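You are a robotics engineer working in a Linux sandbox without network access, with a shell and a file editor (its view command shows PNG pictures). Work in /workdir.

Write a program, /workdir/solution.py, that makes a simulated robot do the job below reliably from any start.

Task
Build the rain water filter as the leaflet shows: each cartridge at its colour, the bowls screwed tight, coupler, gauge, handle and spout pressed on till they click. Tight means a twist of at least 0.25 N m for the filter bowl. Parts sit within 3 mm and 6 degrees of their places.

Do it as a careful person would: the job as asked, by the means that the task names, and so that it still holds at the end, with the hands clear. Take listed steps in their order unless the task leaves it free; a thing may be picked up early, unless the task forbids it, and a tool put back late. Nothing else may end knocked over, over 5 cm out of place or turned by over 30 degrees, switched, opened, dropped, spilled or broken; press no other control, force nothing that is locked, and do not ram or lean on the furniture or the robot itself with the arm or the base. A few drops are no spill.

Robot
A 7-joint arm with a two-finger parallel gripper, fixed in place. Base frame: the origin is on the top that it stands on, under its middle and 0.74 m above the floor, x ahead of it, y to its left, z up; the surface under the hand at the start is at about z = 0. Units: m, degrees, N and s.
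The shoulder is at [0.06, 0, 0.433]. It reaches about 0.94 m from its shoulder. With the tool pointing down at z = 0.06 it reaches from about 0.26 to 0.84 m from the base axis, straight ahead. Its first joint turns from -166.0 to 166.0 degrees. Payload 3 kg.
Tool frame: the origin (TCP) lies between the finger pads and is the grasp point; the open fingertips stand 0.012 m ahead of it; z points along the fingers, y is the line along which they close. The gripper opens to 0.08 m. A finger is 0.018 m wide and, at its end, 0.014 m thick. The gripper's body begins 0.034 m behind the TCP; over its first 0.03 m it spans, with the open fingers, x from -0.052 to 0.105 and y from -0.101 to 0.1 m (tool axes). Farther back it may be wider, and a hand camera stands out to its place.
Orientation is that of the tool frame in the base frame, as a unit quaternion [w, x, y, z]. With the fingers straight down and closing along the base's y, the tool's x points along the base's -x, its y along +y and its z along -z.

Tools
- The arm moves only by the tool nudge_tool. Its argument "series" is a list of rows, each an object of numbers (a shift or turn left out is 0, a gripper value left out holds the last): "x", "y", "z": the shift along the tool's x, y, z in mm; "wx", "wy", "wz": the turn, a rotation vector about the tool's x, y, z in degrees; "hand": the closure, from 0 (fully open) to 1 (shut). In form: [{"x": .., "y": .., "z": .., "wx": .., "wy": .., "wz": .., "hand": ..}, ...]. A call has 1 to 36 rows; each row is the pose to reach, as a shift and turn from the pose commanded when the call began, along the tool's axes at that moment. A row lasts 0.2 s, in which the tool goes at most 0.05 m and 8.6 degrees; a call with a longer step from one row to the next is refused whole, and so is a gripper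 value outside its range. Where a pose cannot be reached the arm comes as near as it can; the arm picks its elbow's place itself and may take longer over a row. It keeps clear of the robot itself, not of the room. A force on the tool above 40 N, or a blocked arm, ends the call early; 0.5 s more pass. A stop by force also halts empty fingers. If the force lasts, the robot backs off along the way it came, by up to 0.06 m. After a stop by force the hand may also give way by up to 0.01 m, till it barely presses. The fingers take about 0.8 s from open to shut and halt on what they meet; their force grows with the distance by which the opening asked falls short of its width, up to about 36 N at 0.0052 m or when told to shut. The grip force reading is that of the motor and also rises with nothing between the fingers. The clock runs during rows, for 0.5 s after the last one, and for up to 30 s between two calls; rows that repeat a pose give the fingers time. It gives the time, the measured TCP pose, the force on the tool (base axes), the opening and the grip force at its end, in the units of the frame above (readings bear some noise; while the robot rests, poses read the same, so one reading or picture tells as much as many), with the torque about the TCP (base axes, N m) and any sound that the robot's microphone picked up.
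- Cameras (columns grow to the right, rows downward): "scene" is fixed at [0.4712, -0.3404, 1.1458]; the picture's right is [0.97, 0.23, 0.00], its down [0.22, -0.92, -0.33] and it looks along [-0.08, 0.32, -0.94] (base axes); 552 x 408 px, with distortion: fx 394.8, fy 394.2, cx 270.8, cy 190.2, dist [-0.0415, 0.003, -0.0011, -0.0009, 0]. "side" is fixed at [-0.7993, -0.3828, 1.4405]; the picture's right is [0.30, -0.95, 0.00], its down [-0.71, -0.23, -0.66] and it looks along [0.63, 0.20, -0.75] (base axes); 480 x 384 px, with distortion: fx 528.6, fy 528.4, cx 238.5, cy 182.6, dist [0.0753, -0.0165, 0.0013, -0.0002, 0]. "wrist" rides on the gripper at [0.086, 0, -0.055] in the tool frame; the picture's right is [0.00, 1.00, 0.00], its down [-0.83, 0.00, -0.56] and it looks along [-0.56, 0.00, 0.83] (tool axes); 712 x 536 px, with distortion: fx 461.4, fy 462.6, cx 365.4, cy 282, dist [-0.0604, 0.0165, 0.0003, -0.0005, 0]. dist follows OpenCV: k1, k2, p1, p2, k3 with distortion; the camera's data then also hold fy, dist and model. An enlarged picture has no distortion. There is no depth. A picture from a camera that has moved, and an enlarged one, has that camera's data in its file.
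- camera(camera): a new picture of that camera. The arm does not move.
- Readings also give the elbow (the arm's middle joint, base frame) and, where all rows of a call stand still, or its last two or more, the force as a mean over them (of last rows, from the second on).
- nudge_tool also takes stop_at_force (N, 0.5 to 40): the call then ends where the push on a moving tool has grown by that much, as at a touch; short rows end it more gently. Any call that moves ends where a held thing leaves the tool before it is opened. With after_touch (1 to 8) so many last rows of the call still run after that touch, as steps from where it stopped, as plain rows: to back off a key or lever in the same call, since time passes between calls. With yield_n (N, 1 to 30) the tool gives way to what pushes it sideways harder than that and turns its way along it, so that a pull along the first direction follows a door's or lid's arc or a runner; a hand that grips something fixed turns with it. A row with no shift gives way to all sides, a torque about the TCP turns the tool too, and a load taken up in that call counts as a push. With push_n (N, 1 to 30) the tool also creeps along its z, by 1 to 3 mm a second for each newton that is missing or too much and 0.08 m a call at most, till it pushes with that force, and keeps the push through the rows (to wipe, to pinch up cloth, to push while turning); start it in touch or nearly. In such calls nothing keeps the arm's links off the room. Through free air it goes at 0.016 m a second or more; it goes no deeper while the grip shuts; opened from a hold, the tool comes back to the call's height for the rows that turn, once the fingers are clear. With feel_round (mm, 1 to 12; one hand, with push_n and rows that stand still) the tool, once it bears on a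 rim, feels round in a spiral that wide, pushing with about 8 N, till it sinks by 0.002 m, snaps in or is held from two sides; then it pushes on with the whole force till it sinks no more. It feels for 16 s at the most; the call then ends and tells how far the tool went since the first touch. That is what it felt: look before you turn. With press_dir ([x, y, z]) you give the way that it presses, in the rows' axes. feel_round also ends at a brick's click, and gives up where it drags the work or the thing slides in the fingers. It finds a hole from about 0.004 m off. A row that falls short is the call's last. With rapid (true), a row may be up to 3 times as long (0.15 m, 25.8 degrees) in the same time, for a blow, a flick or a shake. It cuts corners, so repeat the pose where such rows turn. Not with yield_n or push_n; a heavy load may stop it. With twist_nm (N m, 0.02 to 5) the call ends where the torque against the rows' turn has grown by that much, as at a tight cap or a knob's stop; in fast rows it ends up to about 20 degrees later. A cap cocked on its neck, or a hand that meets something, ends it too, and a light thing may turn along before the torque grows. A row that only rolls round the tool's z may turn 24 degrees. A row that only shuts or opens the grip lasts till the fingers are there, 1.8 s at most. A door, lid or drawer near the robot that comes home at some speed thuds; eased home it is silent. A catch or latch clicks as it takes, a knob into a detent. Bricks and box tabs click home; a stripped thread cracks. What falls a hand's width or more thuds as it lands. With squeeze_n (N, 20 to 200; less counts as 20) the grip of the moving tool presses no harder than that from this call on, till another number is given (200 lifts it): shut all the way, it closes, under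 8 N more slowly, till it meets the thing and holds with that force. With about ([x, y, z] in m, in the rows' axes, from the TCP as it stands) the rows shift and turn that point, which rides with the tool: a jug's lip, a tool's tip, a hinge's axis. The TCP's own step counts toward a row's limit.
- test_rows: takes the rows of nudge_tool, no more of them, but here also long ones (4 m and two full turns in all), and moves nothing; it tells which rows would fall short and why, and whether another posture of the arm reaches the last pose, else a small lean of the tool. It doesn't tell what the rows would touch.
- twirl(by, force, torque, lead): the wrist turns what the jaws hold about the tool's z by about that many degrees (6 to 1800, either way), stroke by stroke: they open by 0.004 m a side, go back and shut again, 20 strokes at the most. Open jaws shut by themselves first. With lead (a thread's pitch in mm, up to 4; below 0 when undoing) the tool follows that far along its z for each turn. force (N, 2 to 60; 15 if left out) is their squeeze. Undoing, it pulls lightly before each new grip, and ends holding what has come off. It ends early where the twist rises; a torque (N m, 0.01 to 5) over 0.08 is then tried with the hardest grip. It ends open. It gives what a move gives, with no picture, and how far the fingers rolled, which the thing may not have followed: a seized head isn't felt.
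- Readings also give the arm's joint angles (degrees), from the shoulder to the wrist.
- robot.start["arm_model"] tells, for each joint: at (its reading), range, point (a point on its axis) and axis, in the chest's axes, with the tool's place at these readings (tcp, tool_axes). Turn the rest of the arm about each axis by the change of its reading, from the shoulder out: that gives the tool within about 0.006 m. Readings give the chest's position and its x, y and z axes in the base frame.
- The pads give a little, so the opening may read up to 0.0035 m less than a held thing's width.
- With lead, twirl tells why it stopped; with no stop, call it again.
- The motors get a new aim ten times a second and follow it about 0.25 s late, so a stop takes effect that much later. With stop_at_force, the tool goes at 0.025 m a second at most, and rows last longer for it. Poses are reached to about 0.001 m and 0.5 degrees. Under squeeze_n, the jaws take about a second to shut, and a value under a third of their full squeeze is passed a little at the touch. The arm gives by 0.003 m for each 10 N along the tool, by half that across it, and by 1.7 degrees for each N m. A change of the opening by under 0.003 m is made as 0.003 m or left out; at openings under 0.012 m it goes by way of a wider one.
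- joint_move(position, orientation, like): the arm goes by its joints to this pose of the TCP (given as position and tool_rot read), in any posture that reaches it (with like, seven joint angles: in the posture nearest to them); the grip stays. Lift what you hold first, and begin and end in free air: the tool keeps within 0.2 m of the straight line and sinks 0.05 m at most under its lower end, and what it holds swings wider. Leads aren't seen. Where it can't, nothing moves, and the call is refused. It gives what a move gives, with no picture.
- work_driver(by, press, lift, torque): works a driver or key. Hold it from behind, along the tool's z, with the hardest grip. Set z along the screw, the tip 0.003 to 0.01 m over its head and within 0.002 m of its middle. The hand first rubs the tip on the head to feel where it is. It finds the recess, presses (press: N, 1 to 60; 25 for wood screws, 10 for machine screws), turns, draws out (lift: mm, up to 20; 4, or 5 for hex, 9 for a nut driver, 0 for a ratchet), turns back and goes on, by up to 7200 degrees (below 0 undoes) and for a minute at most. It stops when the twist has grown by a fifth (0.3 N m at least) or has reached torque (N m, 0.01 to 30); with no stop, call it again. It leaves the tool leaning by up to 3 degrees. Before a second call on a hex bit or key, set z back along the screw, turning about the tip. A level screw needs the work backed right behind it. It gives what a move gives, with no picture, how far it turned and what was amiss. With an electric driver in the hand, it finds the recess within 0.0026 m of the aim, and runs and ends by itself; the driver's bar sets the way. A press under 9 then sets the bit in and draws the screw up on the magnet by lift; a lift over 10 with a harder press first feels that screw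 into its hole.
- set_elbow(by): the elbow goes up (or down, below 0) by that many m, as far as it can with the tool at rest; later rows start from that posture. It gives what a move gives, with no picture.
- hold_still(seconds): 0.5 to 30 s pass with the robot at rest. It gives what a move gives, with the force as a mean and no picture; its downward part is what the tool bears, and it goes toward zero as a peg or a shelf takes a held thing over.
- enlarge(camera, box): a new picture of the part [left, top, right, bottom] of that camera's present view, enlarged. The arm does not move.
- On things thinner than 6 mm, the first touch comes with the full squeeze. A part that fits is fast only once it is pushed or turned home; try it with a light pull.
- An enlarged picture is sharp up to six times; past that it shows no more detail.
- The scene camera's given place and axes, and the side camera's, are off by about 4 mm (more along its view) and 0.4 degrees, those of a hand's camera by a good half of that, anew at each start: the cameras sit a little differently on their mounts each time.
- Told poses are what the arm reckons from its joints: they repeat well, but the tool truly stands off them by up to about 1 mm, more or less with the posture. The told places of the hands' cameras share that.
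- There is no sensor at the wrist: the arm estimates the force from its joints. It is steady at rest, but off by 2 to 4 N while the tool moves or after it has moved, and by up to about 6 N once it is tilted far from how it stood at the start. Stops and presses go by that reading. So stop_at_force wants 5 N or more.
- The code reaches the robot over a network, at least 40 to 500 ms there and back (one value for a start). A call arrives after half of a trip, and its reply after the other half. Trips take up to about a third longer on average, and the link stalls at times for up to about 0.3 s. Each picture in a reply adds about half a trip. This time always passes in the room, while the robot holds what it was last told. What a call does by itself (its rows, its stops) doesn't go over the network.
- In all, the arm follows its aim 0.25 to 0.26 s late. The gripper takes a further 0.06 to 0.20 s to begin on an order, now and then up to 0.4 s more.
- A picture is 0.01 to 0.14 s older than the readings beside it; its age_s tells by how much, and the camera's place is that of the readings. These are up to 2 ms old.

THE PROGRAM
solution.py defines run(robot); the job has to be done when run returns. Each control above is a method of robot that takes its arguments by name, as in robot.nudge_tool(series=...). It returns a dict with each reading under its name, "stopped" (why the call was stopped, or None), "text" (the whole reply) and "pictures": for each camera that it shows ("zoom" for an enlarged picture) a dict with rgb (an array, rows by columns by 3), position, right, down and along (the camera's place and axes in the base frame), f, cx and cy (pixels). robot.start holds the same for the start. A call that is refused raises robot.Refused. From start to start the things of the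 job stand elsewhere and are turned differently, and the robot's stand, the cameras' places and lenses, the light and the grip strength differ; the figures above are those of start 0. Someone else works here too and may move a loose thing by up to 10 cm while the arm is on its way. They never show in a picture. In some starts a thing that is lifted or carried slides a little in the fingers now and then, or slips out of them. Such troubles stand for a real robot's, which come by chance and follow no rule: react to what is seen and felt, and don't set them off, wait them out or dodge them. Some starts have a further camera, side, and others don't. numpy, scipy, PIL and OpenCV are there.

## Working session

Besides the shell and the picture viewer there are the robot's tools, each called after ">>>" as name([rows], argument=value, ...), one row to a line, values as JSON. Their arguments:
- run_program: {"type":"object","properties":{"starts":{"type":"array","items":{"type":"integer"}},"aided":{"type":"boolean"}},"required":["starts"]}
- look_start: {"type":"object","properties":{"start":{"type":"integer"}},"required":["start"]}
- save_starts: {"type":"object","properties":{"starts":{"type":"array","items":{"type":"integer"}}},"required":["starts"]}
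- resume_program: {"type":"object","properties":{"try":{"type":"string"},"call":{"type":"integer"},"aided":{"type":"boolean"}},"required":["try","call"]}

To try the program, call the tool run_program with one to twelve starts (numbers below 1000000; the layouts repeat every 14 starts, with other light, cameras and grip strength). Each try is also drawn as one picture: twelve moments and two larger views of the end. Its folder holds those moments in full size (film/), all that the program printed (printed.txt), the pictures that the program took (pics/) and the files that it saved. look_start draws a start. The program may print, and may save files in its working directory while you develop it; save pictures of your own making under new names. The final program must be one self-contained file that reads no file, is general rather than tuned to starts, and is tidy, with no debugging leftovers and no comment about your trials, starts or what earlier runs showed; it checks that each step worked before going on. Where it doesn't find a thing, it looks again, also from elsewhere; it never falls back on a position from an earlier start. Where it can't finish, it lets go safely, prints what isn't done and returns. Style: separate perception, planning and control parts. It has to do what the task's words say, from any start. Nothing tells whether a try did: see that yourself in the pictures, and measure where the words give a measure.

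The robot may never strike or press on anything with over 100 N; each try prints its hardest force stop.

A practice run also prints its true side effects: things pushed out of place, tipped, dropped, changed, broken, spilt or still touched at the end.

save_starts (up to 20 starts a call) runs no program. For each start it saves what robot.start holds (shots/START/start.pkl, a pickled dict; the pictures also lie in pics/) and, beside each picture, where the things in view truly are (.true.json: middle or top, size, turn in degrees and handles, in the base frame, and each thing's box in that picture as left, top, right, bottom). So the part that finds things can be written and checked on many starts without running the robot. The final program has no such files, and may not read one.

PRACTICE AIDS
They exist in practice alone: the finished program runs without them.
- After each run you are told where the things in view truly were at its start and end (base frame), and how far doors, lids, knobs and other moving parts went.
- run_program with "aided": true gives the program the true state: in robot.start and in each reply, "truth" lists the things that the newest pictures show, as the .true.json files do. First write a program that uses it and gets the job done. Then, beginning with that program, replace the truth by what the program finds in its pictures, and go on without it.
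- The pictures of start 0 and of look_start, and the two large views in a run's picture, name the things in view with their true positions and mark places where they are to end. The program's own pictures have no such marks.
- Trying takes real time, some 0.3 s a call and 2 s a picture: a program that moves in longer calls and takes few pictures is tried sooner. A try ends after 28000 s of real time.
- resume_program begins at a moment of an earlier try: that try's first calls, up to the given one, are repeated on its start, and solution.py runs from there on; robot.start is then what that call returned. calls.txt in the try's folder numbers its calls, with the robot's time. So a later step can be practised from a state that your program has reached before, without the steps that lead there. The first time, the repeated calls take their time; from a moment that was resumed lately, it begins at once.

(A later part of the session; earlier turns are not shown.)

View /tmp/m.png

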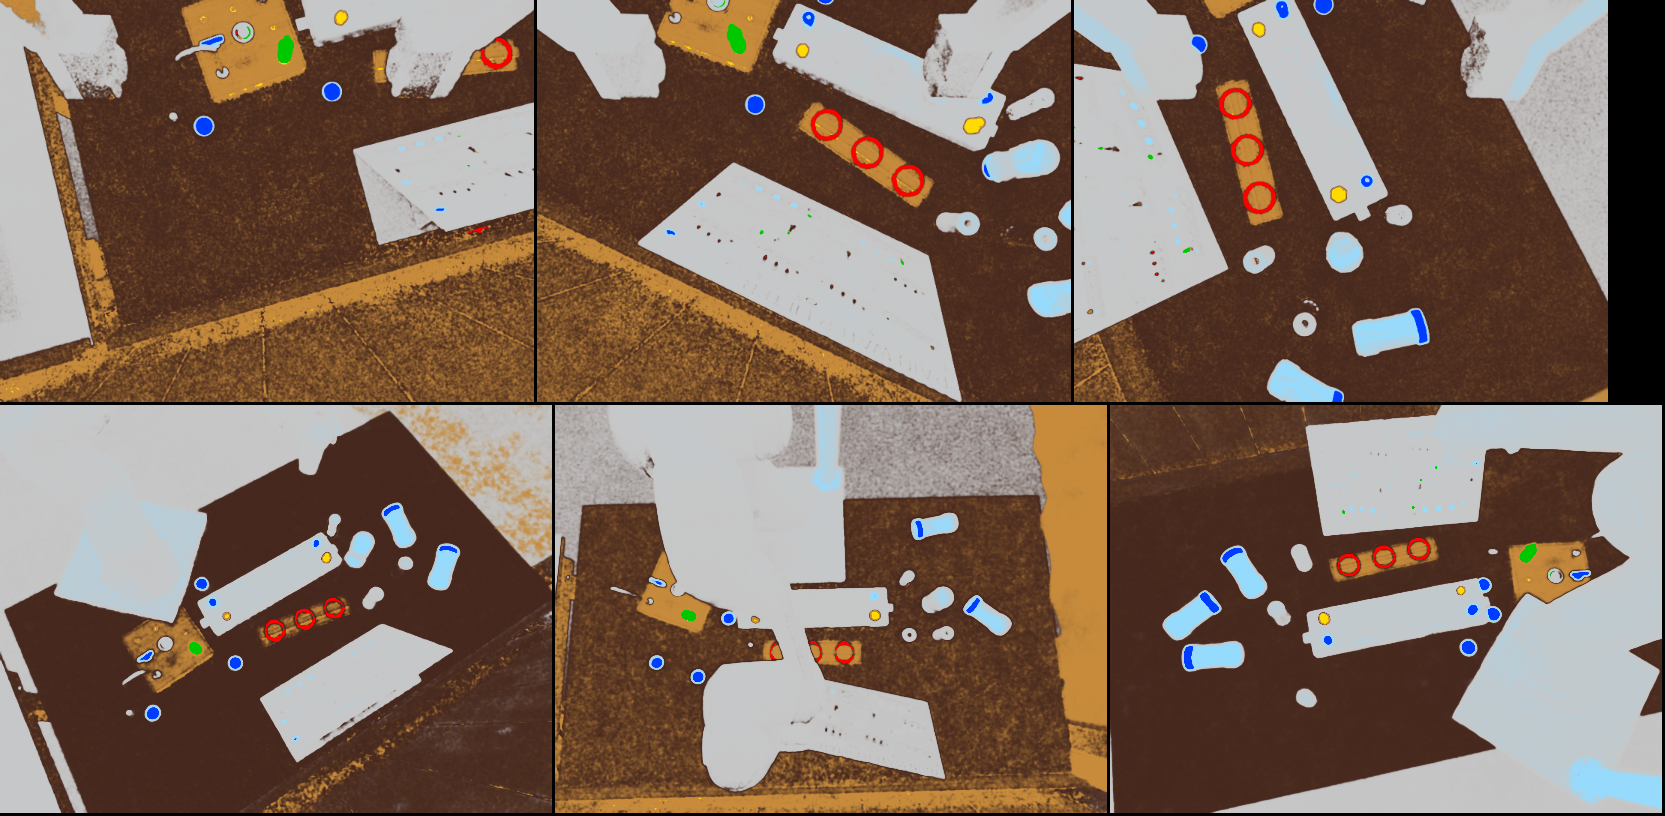

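```bash
cd /workdir; wc -l src/*; cat src/a_geometry.py src/b_solids.py
```

```text
  209 src/a_geometry.py
  204 src/b_solids.py
  128 src/c_kit.py
  109 src/d_view.py
  111 src/e_fit.py
  123 src/f_find.py
  884 total
"""Builds the rain water filter of the leaflet with a 7-joint arm and its hand camera.

The file has five parts: geometry, the kit's shapes, perception, planning and control.
Lengths are metres and angles degrees unless a name says otherwise.
"""
import functools
import itertools
import math

import cv2
import numpy as np
from scipy import ndimage
from scipy.optimize import least_squares
from scipy.spatial.transform import Rotation

# ======================================================================================
# Geometry: poses and the arm's kinematics
# ======================================================================================

X, Y, Z = np.eye(3)


def unit(v):
    v = np.asarray(v, float)
    return v / np.linalg.norm(v, axis=-1, keepdims=True)


def wrap(angle):
    return (angle + 180.0) % 360.0 - 180.0


def heading(angle):
    return np.array([math.cos(math.radians(angle)), math.sin(math.radians(angle)), 0.0])


def bearing(v):
    return math.degrees(math.atan2(v[1], v[0]))


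def angle_between(a, b):
    return math.degrees(math.acos(np.clip(unit(a) @ unit(b), -1.0, 1.0)))


def turn(axis, angle):
    return Rotation.from_rotvec(unit(axis) * angle, degrees=True).as_matrix()


def turn_onto(a, b):
    """The least rotation that takes direction a to direction b."""
    axis = np.cross(a, b)
    if np.linalg.norm(axis) < 1e-9:
        return np.eye(3) if np.dot(a, b) > 0 else turn(axes_about(a)[:, 0], 180.0)
    return turn(axis, angle_between(a, b))


def axes_about(z, x=None):
    """A rotation with the given z axis, and its x axis as near to x as it can be."""
    z = unit(z)
    if x is None:
        x = X if abs(z[0]) < 0.9 else Y
    x = unit(x - z * (z @ x))
    return np.column_stack([x, np.cross(z, x), z])


def rotation_vector(matrix):
    return Rotation.from_matrix(matrix).as_rotvec(degrees=True)


class Pose:
    """A rigid transform: position p and rotation R."""

    def __init__(self, p=(0.0, 0.0, 0.0), R=None):
        self.p = np.array(p, float)
        self.R = np.eye(3) if R is None else np.array(R, float)

    def __matmul__(self, other):
        return Pose(self.p + self.R @ other.p, self.R @ other.R)

    def __call__(self, points):
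        return np.asarray(points, float) @ self.R.T + self.p

    @property
    def axis(self):
        return self.R[:, 2]

    def inverse(self):
        return Pose(-self.R.T @ self.p, self.R.T)

    def shifted(self, by):
        return Pose(self.p + by, self.R)

    def ahead(self, by):
        return self.shifted(self.axis * by)

    def turned(self, rotation, about):
        return Pose(about + rotation @ (self.p - about), rotation @ self.R)

    def towards(self, other, share):
        vector = rotation_vector(self.R.T @ other.R) * share
        return Pose(self.p + (other.p - self.p) * share,
                    self.R @ Rotation.from_rotvec(vector, degrees=True).as_matrix())

    def gap_to(self, other):
        """Distance and angle to another pose."""
        return (float(np.linalg.norm(other.p - self.p)),
                float(np.linalg.norm(rotation_vector(self.R.T @ other.R))))

    def quaternion(self):
        x, y, z, w = Rotation.from_matrix(self.R).as_quat()
        return [float(w), float(x), float(y), float(z)]

    @staticmethod
    def of_reading(reading):
        w, x, y, z = reading["tool_rot"]
        return Pose(reading["position"], Rotation.from_quat([x, y, z, w]).as_matrix())


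class Arm:
    """Forward and inverse kinematics, in the joint angles that the readings give."""

    LINKS = [(0.0, 0.0, 0), (0.0, 0.0, -90), (0.0, 0.316, 90), (0.0825, 0.0, 90),
             (-0.0825, 0.384, -90), (0.0, 0.0, 90), (0.088, 0.0, 90)]
    SIGN = np.array([1, 1, 1, -1, 1, -1, 1])
    ZERO = np.array([0, 0, 0, 0, 0, 180, 0])
    FLANGE = Pose((0.0, 0.0, 0.207), np.diag([-1.0, -1.0, 1.0]))

    def __init__(self, start):
        model = start["arm_model"]
        self.shoulder = np.round(np.add(start["chest position"], model["point"][0]), 3)
        self.low, self.high = np.array(model["range"], float).T

    def _link_turn(self, index, radians):
        twist = math.radians(self.LINKS[index][2])
        ct, st = round(math.cos(twist)), round(math.sin(twist))
        c, s = np.cos(radians), np.sin(radians)
        rows = [c, -s, 0 * c, s * ct, c * ct, 0 * c - st, s * st, c * st, 0 * c + ct]
        return np.stack(rows, -1).reshape(np.shape(radians) + (3, 3))

    def frames(self, q):
        """Origins (n, 8, 3) and rotations (n, 8, 3, 3) of the seven links and the tool."""
        angles = np.radians(np.atleast_2d(q) * self.SIGN + self.ZERO)
        p = np.tile(self.shoulder, (len(angles), 1))
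        R = np.tile(np.eye(3), (len(angles), 1, 1))
        origins, rotations = [], []
        for index, (across, along, _) in enumerate(self.LINKS):
            p = p + R[:, :, 0] * across
            R = R @ self._link_turn(index, angles[:, index])
            p = p + R[:, :, 2] * along
            origins.append(p)
            rotations.append(R)
        origins.append(p + R @ self.FLANGE.p)
        rotations.append(R @ self.FLANGE.R)
        return np.stack(origins, 1), np.stack(rotations, 1)

    def tool(self, q):
        origins, rotations = self.frames(q)
        return Pose(origins[0, -1], rotations[0, -1])

    def margin(self, q):
        """Degrees to the nearest joint limit."""
        return np.minimum(q - self.low, self.high - q).min(axis=-1)

    def postures(self, pose, step=2.0):
        """All postures (n, 7) that reach a tool pose, for a sweep of the last joint."""
        flange = pose @ self.FLANGE.inverse()
        q7 = np.tile(np.radians(np.arange(self.low[6], self.high[6], step)), 4)
        branch6 = np.repeat([1.0, -1.0, 1.0, -1.0], len(q7) // 4)
        branch2 = np.repeat([1.0, 1.0, -1.0, -1.0], len(q7) // 4)
        R6 = flange.R @ np.swapaxes(self._link_turn(6, q7), 1, 2)
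        back = self.shoulder - (flange.p - R6[:, :, 0] * self.LINKS[6][0])
        upper, fore, offset = self.LINKS[2][1], self.LINKS[4][1], self.LINKS[3][0]
        a, b = math.hypot(upper, offset), math.hypot(fore, offset)
        with np.errstate(invalid="ignore"):
            bend = np.arccos(((back ** 2).sum(1) - a * a - b * b) / (2 * a * b))
            q4 = -bend - math.atan2(offset, upper) - math.atan2(offset, fore)
            side = offset - offset * np.cos(q4) - upper * np.sin(q4)
            down = offset * np.sin(q4) - upper * np.cos(q4) - fore
            back6 = np.einsum("nij,ni->nj", R6, back)
            q6 = (np.arctan2(back6[:, 0], back6[:, 1])
                  + branch6 * np.arccos(down / np.hypot(back6[:, 0], back6[:, 1])))
        R5 = R6 @ np.swapaxes(self._link_turn(5, q6), 1, 2)
        back5 = np.einsum("nij,ni->nj", R5, back)
        q5 = np.arctan2(-back5[:, 1] / side, back5[:, 0] / side)
        R3 = R5 @ np.swapaxes(self._link_turn(3, q4) @ self._link_turn(4, q5), 1, 2)
        q2 = branch2 * np.arccos(np.clip(R3[:, 2, 2], -1, 1))
        q1 = np.arctan2(branch2 * R3[:, 1, 2], branch2 * R3[:, 0, 2])
        q3 = np.arctan2(branch2 * R3[:, 2, 1], -branch2 * R3[:, 2, 0])
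        q = (np.degrees(np.column_stack([q1, q2, q3, q4, q5, q6, q7])) - self.ZERO) * self.SIGN
        q[:, :6] = wrap(q[:, :6])
        q = q[np.isfinite(q).all(1)]
        return q[self.margin(q) > 0]

    def follow(self, q, pose):
        """The posture that the least joint motion from q brings to a pose, or None."""
        q = np.array(q, float)
        for _ in range(30):
            origins, rotations = self.frames(q)
            p, R = origins[0, -1], rotations[0, -1]
            error = np.concatenate([pose.p - p, 0.3 * np.radians(rotation_vector(pose.R @ R.T))])
            if np.linalg.norm(error) < 2e-4:
                return q
            axes = rotations[0, :7, :, 2] * self.SIGN[:, None]
            jacobian = np.vstack([np.cross(axes, p - origins[0, :7]).T, 0.3 * axes.T])
            change = jacobian.T @ np.linalg.solve(jacobian @ jacobian.T + 1e-5 * np.eye(6), error)
            q = np.clip(q + np.degrees(change) / max(1.0, np.abs(change).max() / 0.2),
                        self.low, self.high)
        return None


# ======================================================================================
# Shapes: solids that know their surface, their distance field and their visible edges
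# ======================================================================================

PLAIN, GLASS, BLUE, GREEN, RED, BRASS, WOOD, TABLE = range(8)


def line_points(a, b, spacing):
    """Points along a line, with its direction at each."""
    count = max(2, int(np.linalg.norm(b - a) / spacing))
    share = (np.arange(count)[:, None] + 0.5) / count
    return a + (b - a) * share, np.tile(unit(b - a), (count, 1))


def steps(start, end, spacing):
    """Evenly spaced values or points from start to end, both included."""
    return np.linspace(start, end, int(np.linalg.norm(np.subtract(end, start)) / spacing) + 2)


def circle(radius, spacing):
    """Level unit vectors, about a spacing apart on a circle."""
    angle = np.linspace(0, 2 * np.pi, max(8, int(2 * np.pi * radius / spacing)), False)
    return np.column_stack([np.cos(angle), np.sin(angle), 0 * angle])


def joined(pieces):
    return tuple(np.concatenate(arrays) for arrays in zip(*pieces))


class Lathe:
    """A solid of revolution about an upright axis; its outline is given as (r, z) in mm."""

    CELL = 0.00025

    def __init__(self, outline, paint=PLAIN, at=(0, 0, 0), smooth=()):
        self.outline = np.array(outline, float) / 1000
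        self.paint, self.at = paint, np.array(at, float) / 1000
        self.smooth = smooth  # corners of the outline that show no edge
        self.radius = self.outline[:, 0].max()
        self.bottom, self.top = self.outline[:, 1].min(), self.outline[:, 1].max()
        self.bounds = self.at + [[-self.radius, -self.radius, self.bottom],
                                 [self.radius, self.radius, self.top]]
        self.sides = [(a, b) for a, b in zip(self.outline, np.roll(self.outline, -1, 0)) if a[0] or b[0]]

    def _field(self):
        r, z = np.meshgrid(np.arange(0, self.radius + 2 * self.CELL, self.CELL),
                           np.arange(self.bottom - self.CELL, self.top + 2 * self.CELL, self.CELL))
        nearest, inside = np.full(r.shape, 1.0), np.zeros(r.shape, bool)
        for (r0, z0), (r1, z1) in self.sides:
            share = np.clip(((r - r0) * (r1 - r0) + (z - z0) * (z1 - z0))
                            / ((r1 - r0) ** 2 + (z1 - z0) ** 2), 0, 1)
            nearest = np.minimum(nearest, np.hypot(r - r0 - share * (r1 - r0), z - z0 - share * (z1 - z0)))
            if z0 != z1:
                inside ^= ((z0 > z) != (z1 > z)) & (r < r0 + (z - z0) * (r1 - r0) / (z1 - z0))
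        return np.where(inside, -nearest, nearest)

    def distance(self, points):
        local = points - self.at
        column = np.hypot(local[..., 0], local[..., 1]) / self.CELL
        row = (local[..., 2] - self.bottom) / self.CELL + 1
        near_column = np.minimum(column, self._field.shape[1] - 1)
        near_row = np.clip(row, 0, self._field.shape[0] - 1)
        field = self._field[(near_row + 0.5).astype(int), (near_column + 0.5).astype(int)]
        beyond = np.hypot(column - near_column, row - near_row) * self.CELL
        return np.where(beyond > 0, np.hypot(field, beyond), field)

    def surface(self, spacing):
        pieces = []
        for a, b in self.sides:
            along = unit(b - a)
            for r, z in steps(a, b, spacing)[:-1]:
                out = circle(r, spacing)[:None if r else 1]
                pieces.append((self.at + out * r + Z * z, out * along[1] - Z * along[0]))
        return joined(pieces)

    def edges(self, eye, spacing):
        eye = eye - self.at
        found = []
        for index, (r, z) in enumerate(self.outline):
            if r > 0 and index not in self.smooth:
                out = circle(r, spacing)
                found.append((out * r + Z * z, np.cross(Z, out)))
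        for (r0, z0), (r1, z1) in self.sides:
            if z1 - z0 < 0.0015 or min(r0, r1) == 0:
                continue
            cosine = (r0 + (r1 - r0) / (z1 - z0) * (eye[2] - z0)) / max(np.hypot(*eye[:2]), 1e-6)
            for side in (-1, 1) if abs(cosine) < 1 else ():
                out = heading(bearing(eye) + side * math.degrees(math.acos(cosine)))
                found.append(line_points(out * r0 + Z * z0, out * r1 + Z * z1, spacing))
        return [(points + self.at, tangents) for points, tangents in found]


class Block:
    """A box between two corners (mm), with edges rounded to the given radius."""

    def __init__(self, low, high, paint=PLAIN, rounding=0.0):
        self.bounds = np.sort(np.array([low, high], float), axis=0) / 1000
        self.paint, self.rounding = paint, rounding / 1000
        self.centre = self.bounds.mean(0)
        self.half = (self.bounds[1] - self.bounds[0]) / 2 - self.rounding

    def distance(self, points):
        beyond = np.abs(points - self.centre) - self.half
        outside = np.maximum(beyond, 0)
        return np.sqrt((outside * outside).sum(-1)) + np.minimum(beyond.max(-1), 0) - self.rounding

    def surface(self, spacing):
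        pieces = []
        for axis, end in itertools.product(range(3), (0, 1)):
            lines = [steps(low, high, spacing) for low, high in self.bounds.T]
            lines[axis] = self.bounds[end, axis]
            points = np.stack(np.meshgrid(*lines), -1).reshape(-1, 3)
            pieces.append((points, np.tile(np.eye(3)[axis] * (2 * end - 1), (len(points), 1))))
        return joined(pieces)

    def edges(self, eye, spacing):
        found = []
        for along, signs in itertools.product(range(3), itertools.product((-1, 1), repeat=2)):
            out = np.insert(np.array(signs, float), along, 0.0)
            way = np.eye(3)[along]
            middle = self.centre + out * self.half
            normal = unit(np.cross(way, eye - middle))
            normal *= np.sign(normal @ out)
            if (normal * out < 0).any():
                if self.rounding > 0:
                    continue
                normal = unit(out)
            middle = middle + normal * self.rounding
            found.append(line_points(middle - way * self.half, middle + way * self.half, spacing))
        return found


class Rod:
    """A straight round rod between two points (mm)."""

    def __init__(self, start, end, radius, paint=PLAIN):
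        self.start, self.end = np.array([start, end], float) / 1000
        self.radius, self.paint = radius / 1000, paint
        self.bounds = np.sort([self.start, self.end], axis=0) + [[-self.radius], [self.radius]]

    def distance(self, points):
        span = self.end - self.start
        share = np.clip((points - self.start) @ span / (span @ span), 0, 1)
        return np.linalg.norm(points - self.start - share[..., None] * span, axis=-1) - self.radius

    def surface(self, spacing):
        out = circle(self.radius, spacing) @ axes_about(self.end - self.start).T
        return joined([(middle + out * self.radius, out) for middle in steps(self.start, self.end, spacing)])

    def edges(self, eye, spacing):
        out = unit(np.cross(self.end - self.start, eye - self.start)) * self.radius
        return [line_points(self.start + side, self.end + side, spacing) for side in (out, -out)]


class Shape:
    """A rigid body: solids whose edges are looked for, and solids that are only in the way."""

    def __init__(self, *seen, unseen=()):
        self.seen, self.solids = list(seen), list(seen) + list(unseen)
        corners = np.concatenate([solid.bounds for solid in self.solids])
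        self.bounds = np.array([corners.min(0), corners.max(0)])
        self.centre = self.bounds.mean(0)
        self.size = np.linalg.norm(self.bounds[1] - self.centre)

    def distance(self, points):
        return np.min([solid.distance(points) for solid in self.solids], axis=0)

    @functools.cache
    def surface(self, spacing):
        """Points on the outside, with the normal and the paint at each."""
        pieces = [(*solid.surface(spacing), solid.paint) for solid in self.solids]
        points, normals, paints = joined([(p, n, np.full(len(p), paint)) for p, n, paint in pieces])
        bare = self.distance(points + 0.001 * normals) > 0
        return points[bare], normals[bare], paints[bare]

    def points(self, spacing):
        return self.surface(spacing)[0]

    def hulls(self):
        """For each solid, its paint and some points that span it."""
        return [(solid.paint, solid.surface(np.ptp(solid.bounds, axis=0).max() / 6)[0]) for solid in self.solids]

    def edges(self, eye, spacing):
        return joined([edge for solid in self.seen for edge in solid.edges(eye, spacing)])

    def hides(self, points, eye, skin=-0.0003):
        """Which of the points lie behind this body for the eye (all in the body's frame)."""
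        hidden = np.zeros(len(points), bool)
        rays = eye - points
        rays[np.abs(rays) < 1e-9] = 1e-9
        for solid in self.solids:
            grown = solid.bounds + np.array([[-1], [1]]) * max(skin, 0)
            cuts = (grown[:, None] - points) / rays
            enter, leave = np.maximum(cuts.min(0).max(1), 0), np.minimum(cuts.max(0).min(1), 1)
            crossing = np.flatnonzero((enter < leave) & ~hidden)
            if len(crossing):
                share = enter[crossing, None] + np.outer((leave - enter)[crossing], np.linspace(0, 1, 40) ** 1.5)
                samples = points[crossing, None] + share[..., None] * rays[crossing, None]
                hidden[crossing] = solid.distance(samples).min(1) < skin
        return hidden
```

```bash
cd /workdir; cat src/c_kit.py src/d_view.py
```

```text
# ======================================================================================
# The kit and the robot, as shapes (mm)
# ======================================================================================

def cylinder(radius, bottom, top, paint=PLAIN, at=(0, 0, 0)):
    return Lathe([(0, bottom), (radius, bottom), (radius, top), (0, top)], paint, at)


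def tube(inner, outer, bottom, top, paint=PLAIN, at=(0, 0, 0), smooth=()):
    return Lathe([(inner, bottom), (outer, bottom), (outer, top), (inner, top)], paint, at, smooth)


def at_mm(place):
    return (1000 * place[0], 1000 * place[1], 0)


class Kind:
    """A sort of thing: its shape and the ways in which it can rest on a level top.

    A rest is a turn about x and then about y. The symmetry tells how many equal turns about z
    the shape has. The stem is the length by which the thing sinks into a hole.
    """

    def __init__(self, name, shape, paint, rests=((0, 0),), symmetry=24, stem=0.0):
        self.name, self.shape, self.paint, self.stem = name, shape, paint, stem
        self.twins = [Pose(R=turn(Z, 360 * k / symmetry)) for k in range(symmetry)]
        self.round = symmetry > 4
        outside = shape.points(shape.size / 20)
        rotations = [turn(Y, about_y) @ turn(X, about_x) for about_x, about_y in rests]
        self.rests = [Pose(-Z * (outside @ R[2]).min(), R) for R in rotations]


class Thing:
    """Something on the table, where it was last seen."""

    def __init__(self, kind, pose):
        self.kind, self.pose = kind, pose

    @property
    def centre(self):
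        return self.pose(self.kind.shape.centre)


# The manifold's x runs to its inlet, its y to the side with the colour labels.
DECK, BOSS_TOP, SPIGOT_TOP = 0.040, 0.058, 0.076
BOSS_X = (0.095, 0.0, -0.095)
INLET, GAUGE_PORT = (0.180, -0.028), (0.180, 0.028)
TAP_STEM, SPOUT_PORT = (-0.168, -0.030), (-0.182, 0.026)
LABEL_Y = 0.0435
THREAD_PITCH_MM = 3.0

BOSSES = [Lathe([(0, 40), (24, 40), (24, 56), (23, 58), (7.4, 58), (7.4, 72), (5.8, 76), (0, 76)],
                at=at_mm((x, 0)), smooth=(1, 2)) for x in BOSS_X]
LABELS = [Block((1000 * x - 22, 37, 39.9), (1000 * x + 22, 50, 40.1)) for x in BOSS_X]
INLET_PIPE = Lathe([(6.5, 50), (10.55, 50), (10.55, 68.7), (9.4, 72), (6.5, 72)], BRASS, at_mm(INLET), (0, 2))
GAUGE_SOCKET = tube(5.5, 11, 40, 58, BLUE, at_mm(GAUGE_PORT), (0,))
SPOUT_SOCKET = tube(6.5, 12, 40, 62, BLUE, at_mm(SPOUT_PORT), (0,))
BLADE = Block((-172.5, -32.5, 51), (-163.5, -27.5, 64), BRASS, 0.7)
MANIFOLD = Kind("manifold", Shape(
    *BOSSES, *LABELS, INLET_PIPE, GAUGE_SOCKET, SPOUT_SOCKET, BLADE,
    unseen=[Block((-220, -55, 0), (220, 55, 39.7), rounding=4), Block((-242, -11, 0), (242, 11, 7)),
            cylinder(15, 40, 50, BRASS, at_mm(INLET)), cylinder(11, 40, 52, BRASS, at_mm(TAP_STEM))]),
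    PLAIN, symmetry=1)

# A part's origin is the middle of its foot, its z its axis as it is built in.
SEAL = Kind("seal", Shape(tube(25.1, 29.7, 0, 4.5, RED)), RED)
CARTRIDGE = Kind("cartridge", Shape(tube(9, 18.8, 0, 90)), PLAIN, [(0, 0), (0, 90)])
PLUG = Kind("plug", Shape(
    Lathe([(0, 0), (6.5, 0), (8, 2), (8, 10), (17.5, 10), (17.5, 13), (7, 14), (7, 27), (6, 28), (0, 28)],
          BLUE, smooth=(2, 3))), BLUE, [(0, 0), (0, 41), (0, 127), (0, 180)], stem=0.010)
STRAINER = Kind("strainer", Shape(
    Lathe([(0, 0), (5, 0), (6, 2), (6, 10), (9.8, 10), (9.8, 12), (6.15, 12), (6.15, 26), (3.9, 28), (0, 28)],
          smooth=(2, 3))), PLAIN, [(0, 0), (0, 65), (0, 104)], stem=0.010)
BOWL = Kind("bowl", Shape(
    tube(24.6, 29.3, 0, 17, BLUE, smooth=(3,)),
    Lathe([(24.6, 17), (28.2, 17), (28.2, 125), (22, 130), (0, 130), (0, 126), (24.6, 124)], GLASS,
          smooth=(0, 1, 3, 6))), GLASS, [(0, 0), (0, 90), (0, 180)])
COUPLER = Kind("coupler", Shape(
    Lathe([(11, 0), (15.9, 0), (15.9, 19), (14.7, 21), (14.7, 47), (7.45, 51), (6.2, 57), (7.45, 57), (6.2, 65),
           (7.45, 65), (5.8, 73), (0, 73), (0, 42), (11, 42)], GREEN, smooth=(0, 2, 3, 6, 8, 13))),
    GREEN, [(0, 0), (0, 90)])
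GAUGE = Kind("gauge", Shape(
    Lathe([(0, 23), (20, 23), (20, 38), (17.7, 38), (0, 38)]),
    Lathe([(0, 0), (5, 0), (5, 16), (9, 16), (9, 23), (0, 23)], BRASS)),
    PLAIN, [(0, 0), (0, 57), (0, 90), (0, 180)], stem=0.016)
HANDLE = Kind("handle", Shape(
    Block((-23, -4.4, 16), (23, 4.4, 32), BLUE, 2), Block((-10, -8, 0), (10, 8, 16.5), BLUE, 0.7)),
    BLUE, [(0, 0), (90, 0), (103, 0), (180, 0), (0, 51)], symmetry=2)
NECK = [(0, 0, 44), (0, 0, 125), (0.8, 0, 132), (4, 0, 139.5), (11, 0, 147), (20, 0, 151.3), (30, 0, 152.3),
        (40, 0, 151.3), (49, 0, 147), (56, 0, 139.5), (59.2, 0, 132), (60, 0, 125), (60, 0, 117)]
SPOUT = Kind("spout", Shape(
    Lathe([(0, 0), (6, 0), (6, 18), (11, 18), (11, 42), (4.8, 46), (0, 46)]),
    *[Rod(start, end, 4.8) for start, end in zip(NECK, NECK[1:])]),
    PLAIN, [(0, 0), (93.5, 0), (-93.5, 0)], symmetry=1, stem=0.018)

# The furniture of the job: the block of fittings, the seals' rack and the leaflet's board.
HOLDER_TOP, HOLDER_PITCH = 0.025, 0.062
HOLDER = Kind("block of fittings", Shape(Block((-94, -94, 0), (94, 94, 25), WOOD)), WOOD, symmetry=4)
RACK_TOP = 0.016
RACK = Kind("rack", Shape(Block((-140, -29, 0), (140, 29, 7), WOOD), Block((-141, -8, 7), (141, 8, 16), WOOD)),
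            WOOD, symmetry=2)
BOARD = Kind("leaflet", Shape(Block((-210, -2, 0), (210, 0, 300))), PLAIN, [(30, 0)], symmetry=1)

# The robot's stand in the base frame, its hand in the tool's frame, and balls round its links.
STAND = Kind("stand", Shape(
    Block((-190, -134, 0), (146, 215, 100)), cylinder(45, 100, 120, at=(-160, 165, 0)),
    Block((-95, -95, 100), (60, 95, 200)), cylinder(62, 100, 500, at=(60, 0, 0)),
    Lathe([(0, 100), (85, 100), (75, 130), (62, 240), (0, 240)], at=(60, 0, 0))), PLAIN, symmetry=1)
POLE = np.array([-0.16, 0.165])
JAW_RANGE, FINGER_TIP = 0.08, 0.012
HAND = Shape(Block((-21, -102, -112), (21, 102, -34)), Block((-52, -17, -85), (-21, 17, -48)),
             Block((77, -15, -82), (110, 15, -50)), Rod((25, 0, -95), (85, 0, -72), 12),
             cylinder(44, -170, -108), Block((-28, -88, -150), (28, 0, -112)))
CAMERA = Pose((0.0856, 0.0, -0.0536), np.column_stack([Y, unit([-0.827, 0, -0.562]), unit([-0.562, 0, 0.827])]))
ARM_BALLS = [  # link, middle, radius
    (2, (0, 0, -80), 60), (2, (80, 40, 0), 65), (3, (0, 0, 40), 65), (3, (-80, 80, 0), 62),
    (4, (0, 0, -220), 60), (4, (0, 50, -170), 50), (4, (0, 80, -120), 36), (4, (0, 85, -70), 36),
    (4, (0, 70, 0), 58), (5, (0, 0, 0), 56), (5, (85, 30, 0), 54), (5, (85, -10, 0), 52)]


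@functools.cache
def fingers(gap_mm):
    """The two fingers at an opening, in the tool's frame."""
    return Shape(*[Block((-width, side * (gap_mm / 2 + inner), back), (width, side * (gap_mm / 2 + outer), front))
                   for side in (-1, 1) for width, inner, outer, back, front
                   in ((9, 0, 15, -6, 12), (11, 8, 19, -14, -6), (12, 10, 25, -34, -14))])


# ======================================================================================
# Perception: pictures, finding things by their colours and fitting them to their edges
# ======================================================================================

class View:
    """An undistorted picture with its camera. The mount corrects the camera's told place."""

    # How warm (red against blue) and how green each paint looks under neutral light.
    TINTS = {PLAIN: (0.02, 0.0), GLASS: (-0.24, 0.0), BLUE: (-0.85, -0.06), GREEN: (-0.2, 0.3), RED: (0.85, -0.2),
             BRASS: (1.05, 0.2), WOOD: (0.56, 0.06), TABLE: (0.42, -0.01)}

    def __init__(self, picture, mount=None, cast=(0.05, -0.005), hand=()):
        self.rgb = np.asarray(picture["rgb"], np.uint8)
        axes = np.column_stack([picture["right"], picture["down"], picture["along"]])
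        self.told = Pose(picture["position"], Rotation.from_matrix(axes).as_matrix())
        self.focal = np.array([picture["f"], picture.get("fy", picture["f"])])
        self.middle = np.array([picture["cx"], picture["cy"]])
        self.size = np.array(self.rgb.shape[1::-1])
        self.hand = list(hand)  # (shape, pose) of the fingers
        self.adjust(mount or Pose(), cast)

    def adjust(self, mount, cast):
        self.pose, self.cast = self.told @ mount, np.array(cast)
        self._paints, self._gradients = None, {}

    def project(self, points):
        local = (points - self.pose.p) @ self.pose.R
        return local[..., :2] / np.maximum(local[..., 2:], 0.01) * self.focal + self.middle

    def contains(self, pixels, border=0.0):
        return ((pixels >= border) & (pixels <= self.size - 1 - border)).all(-1)

    def rays(self, pixels):
        return np.column_stack([(pixels - self.middle) / self.focal, np.ones(len(pixels))]) @ self.pose.R.T

    def at_height(self, pixels, z):
        """Where the rays of these pixels meet a level plane."""
        rays = self.rays(pixels)
        return self.pose.p + rays * ((z - self.pose.p[2]) / np.minimum(rays[:, 2], -1e-3))[:, None]

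    def pixel_size(self, point):
        return np.linalg.norm(point - self.pose.p) / self.focal[0]

    def cells(self, points):
        """Rows and columns of points in the picture, and which of them lie in it."""
        pixels = self.project(points)
        column, row = np.moveaxis(np.clip(pixels + 0.5, 0, self.size - 1).astype(np.int32), -1, 0)
        return row, column, self.contains(pixels)

    def tints(self):
        red, green, blue = np.moveaxis(np.log(cv2.GaussianBlur(self.rgb.astype(np.float32), (0, 0), 0.7) + 8), -1, 0)
        return np.dstack([red - blue, green - (red + blue) / 2])

    @property
    def paints(self):
        """For each paint, how likely it is at each pixel (0 to 255)."""
        if self._paints is None:
            warm, green = np.moveaxis(self.tints() - self.cast.astype(np.float32), -1, 0)
            fit = np.array([-((warm - w) / 0.14) ** 2 - ((green - g) / 0.045) ** 2
                            for w, g in map(self.TINTS.get, range(len(self.TINTS)))])
            odds = np.exp(fit - fit.max(0))
            self._paints = (255 * odds / odds.sum(0)).astype(np.uint8)
        return self._paints

    def visible(self, points, screens=()):
        """Which points are in the picture and not behind the fingers or another (shape, pose)."""
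        seen = self.contains(self.project(points), 4)
        for shape, pose in [*self.hand, *screens]:
            back = pose.inverse()
            seen[seen] = ~shape.hides(back(points[seen]), back(self.pose.p), 0.001)
        return seen

    def visible_edges(self, shape, pose, screens=()):
        """Edge points and their directions, in the shape's frame, that this view shows."""
        eye = pose.inverse()(self.pose.p)
        points, tangents = shape.edges(eye, max(5 * self.pixel_size(pose(shape.centre)), min(shape.size / 40, 0.002)))
        keep = self.visible(pose(points), screens)
        keep[keep] = ~shape.hides(points[keep], eye)
        return points[keep], tangents[keep]

    def tone(self):
        return np.sqrt(cv2.GaussianBlur(self.rgb.astype(np.float32), (0, 0), 0.7) / 255 + 0.02)

    def edge_profiles(self, pixels, normals, reach):
        """Edge strength across each edge point, for offsets from -reach to reach pixels."""
        offsets = np.arange(-reach - 1, reach + 2)
        line = pixels[:, None] + offsets[:, None] * normals[:, None]
        tangents = normals[:, None, ::-1] * [1, -1]
        tone = sum(cv2.remap(self.tone, (line + side * tangents).astype(np.float32), None,
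                             cv2.INTER_LINEAR, borderMode=cv2.BORDER_REPLICATE) for side in (-1.5, 0, 1.5)) / 3
        step = tone[:, 2:] - tone[:, :-2]
        grey = step.mean(-1, keepdims=True)
        return np.sqrt(grey[..., 0] ** 2 + 2 * ((step - grey) ** 2).sum(-1))

    def edge_strength(self, pixels, normals, blur):
        """Strength of edges with the given normals within about blur pixels of the pixels (h, n, 2)."""
        blur = max(round(blur * 2) / 2, 0.5)
        if blur not in self._gradients:
            dx, dy = (cv2.Sobel(self.tone, cv2.CV_32F, *order) / 4 for order in ((1, 0), (0, 1)))
            dx, dy = (1.4 * d - 0.85 * d.mean(-1, keepdims=True) for d in (dx, dy))
            tensor = np.dstack([(dx * dx - dy * dy).sum(-1), 2 * (dx * dy).sum(-1)])
            tensor /= np.sqrt(np.linalg.norm(tensor, axis=-1, keepdims=True)) + 0.01
            self._gradients[blur] = cv2.GaussianBlur(tensor, (0, 0), blur) * np.sqrt(max(blur, 1))
        tensor = cv2.remap(self._gradients[blur], pixels.astype(np.float32), None, cv2.INTER_LINEAR)
        nx, ny = normals.T
        return np.maximum(tensor[..., 0] * (nx * nx - ny * ny) + tensor[..., 1] * 2 * nx * ny, 0)
```

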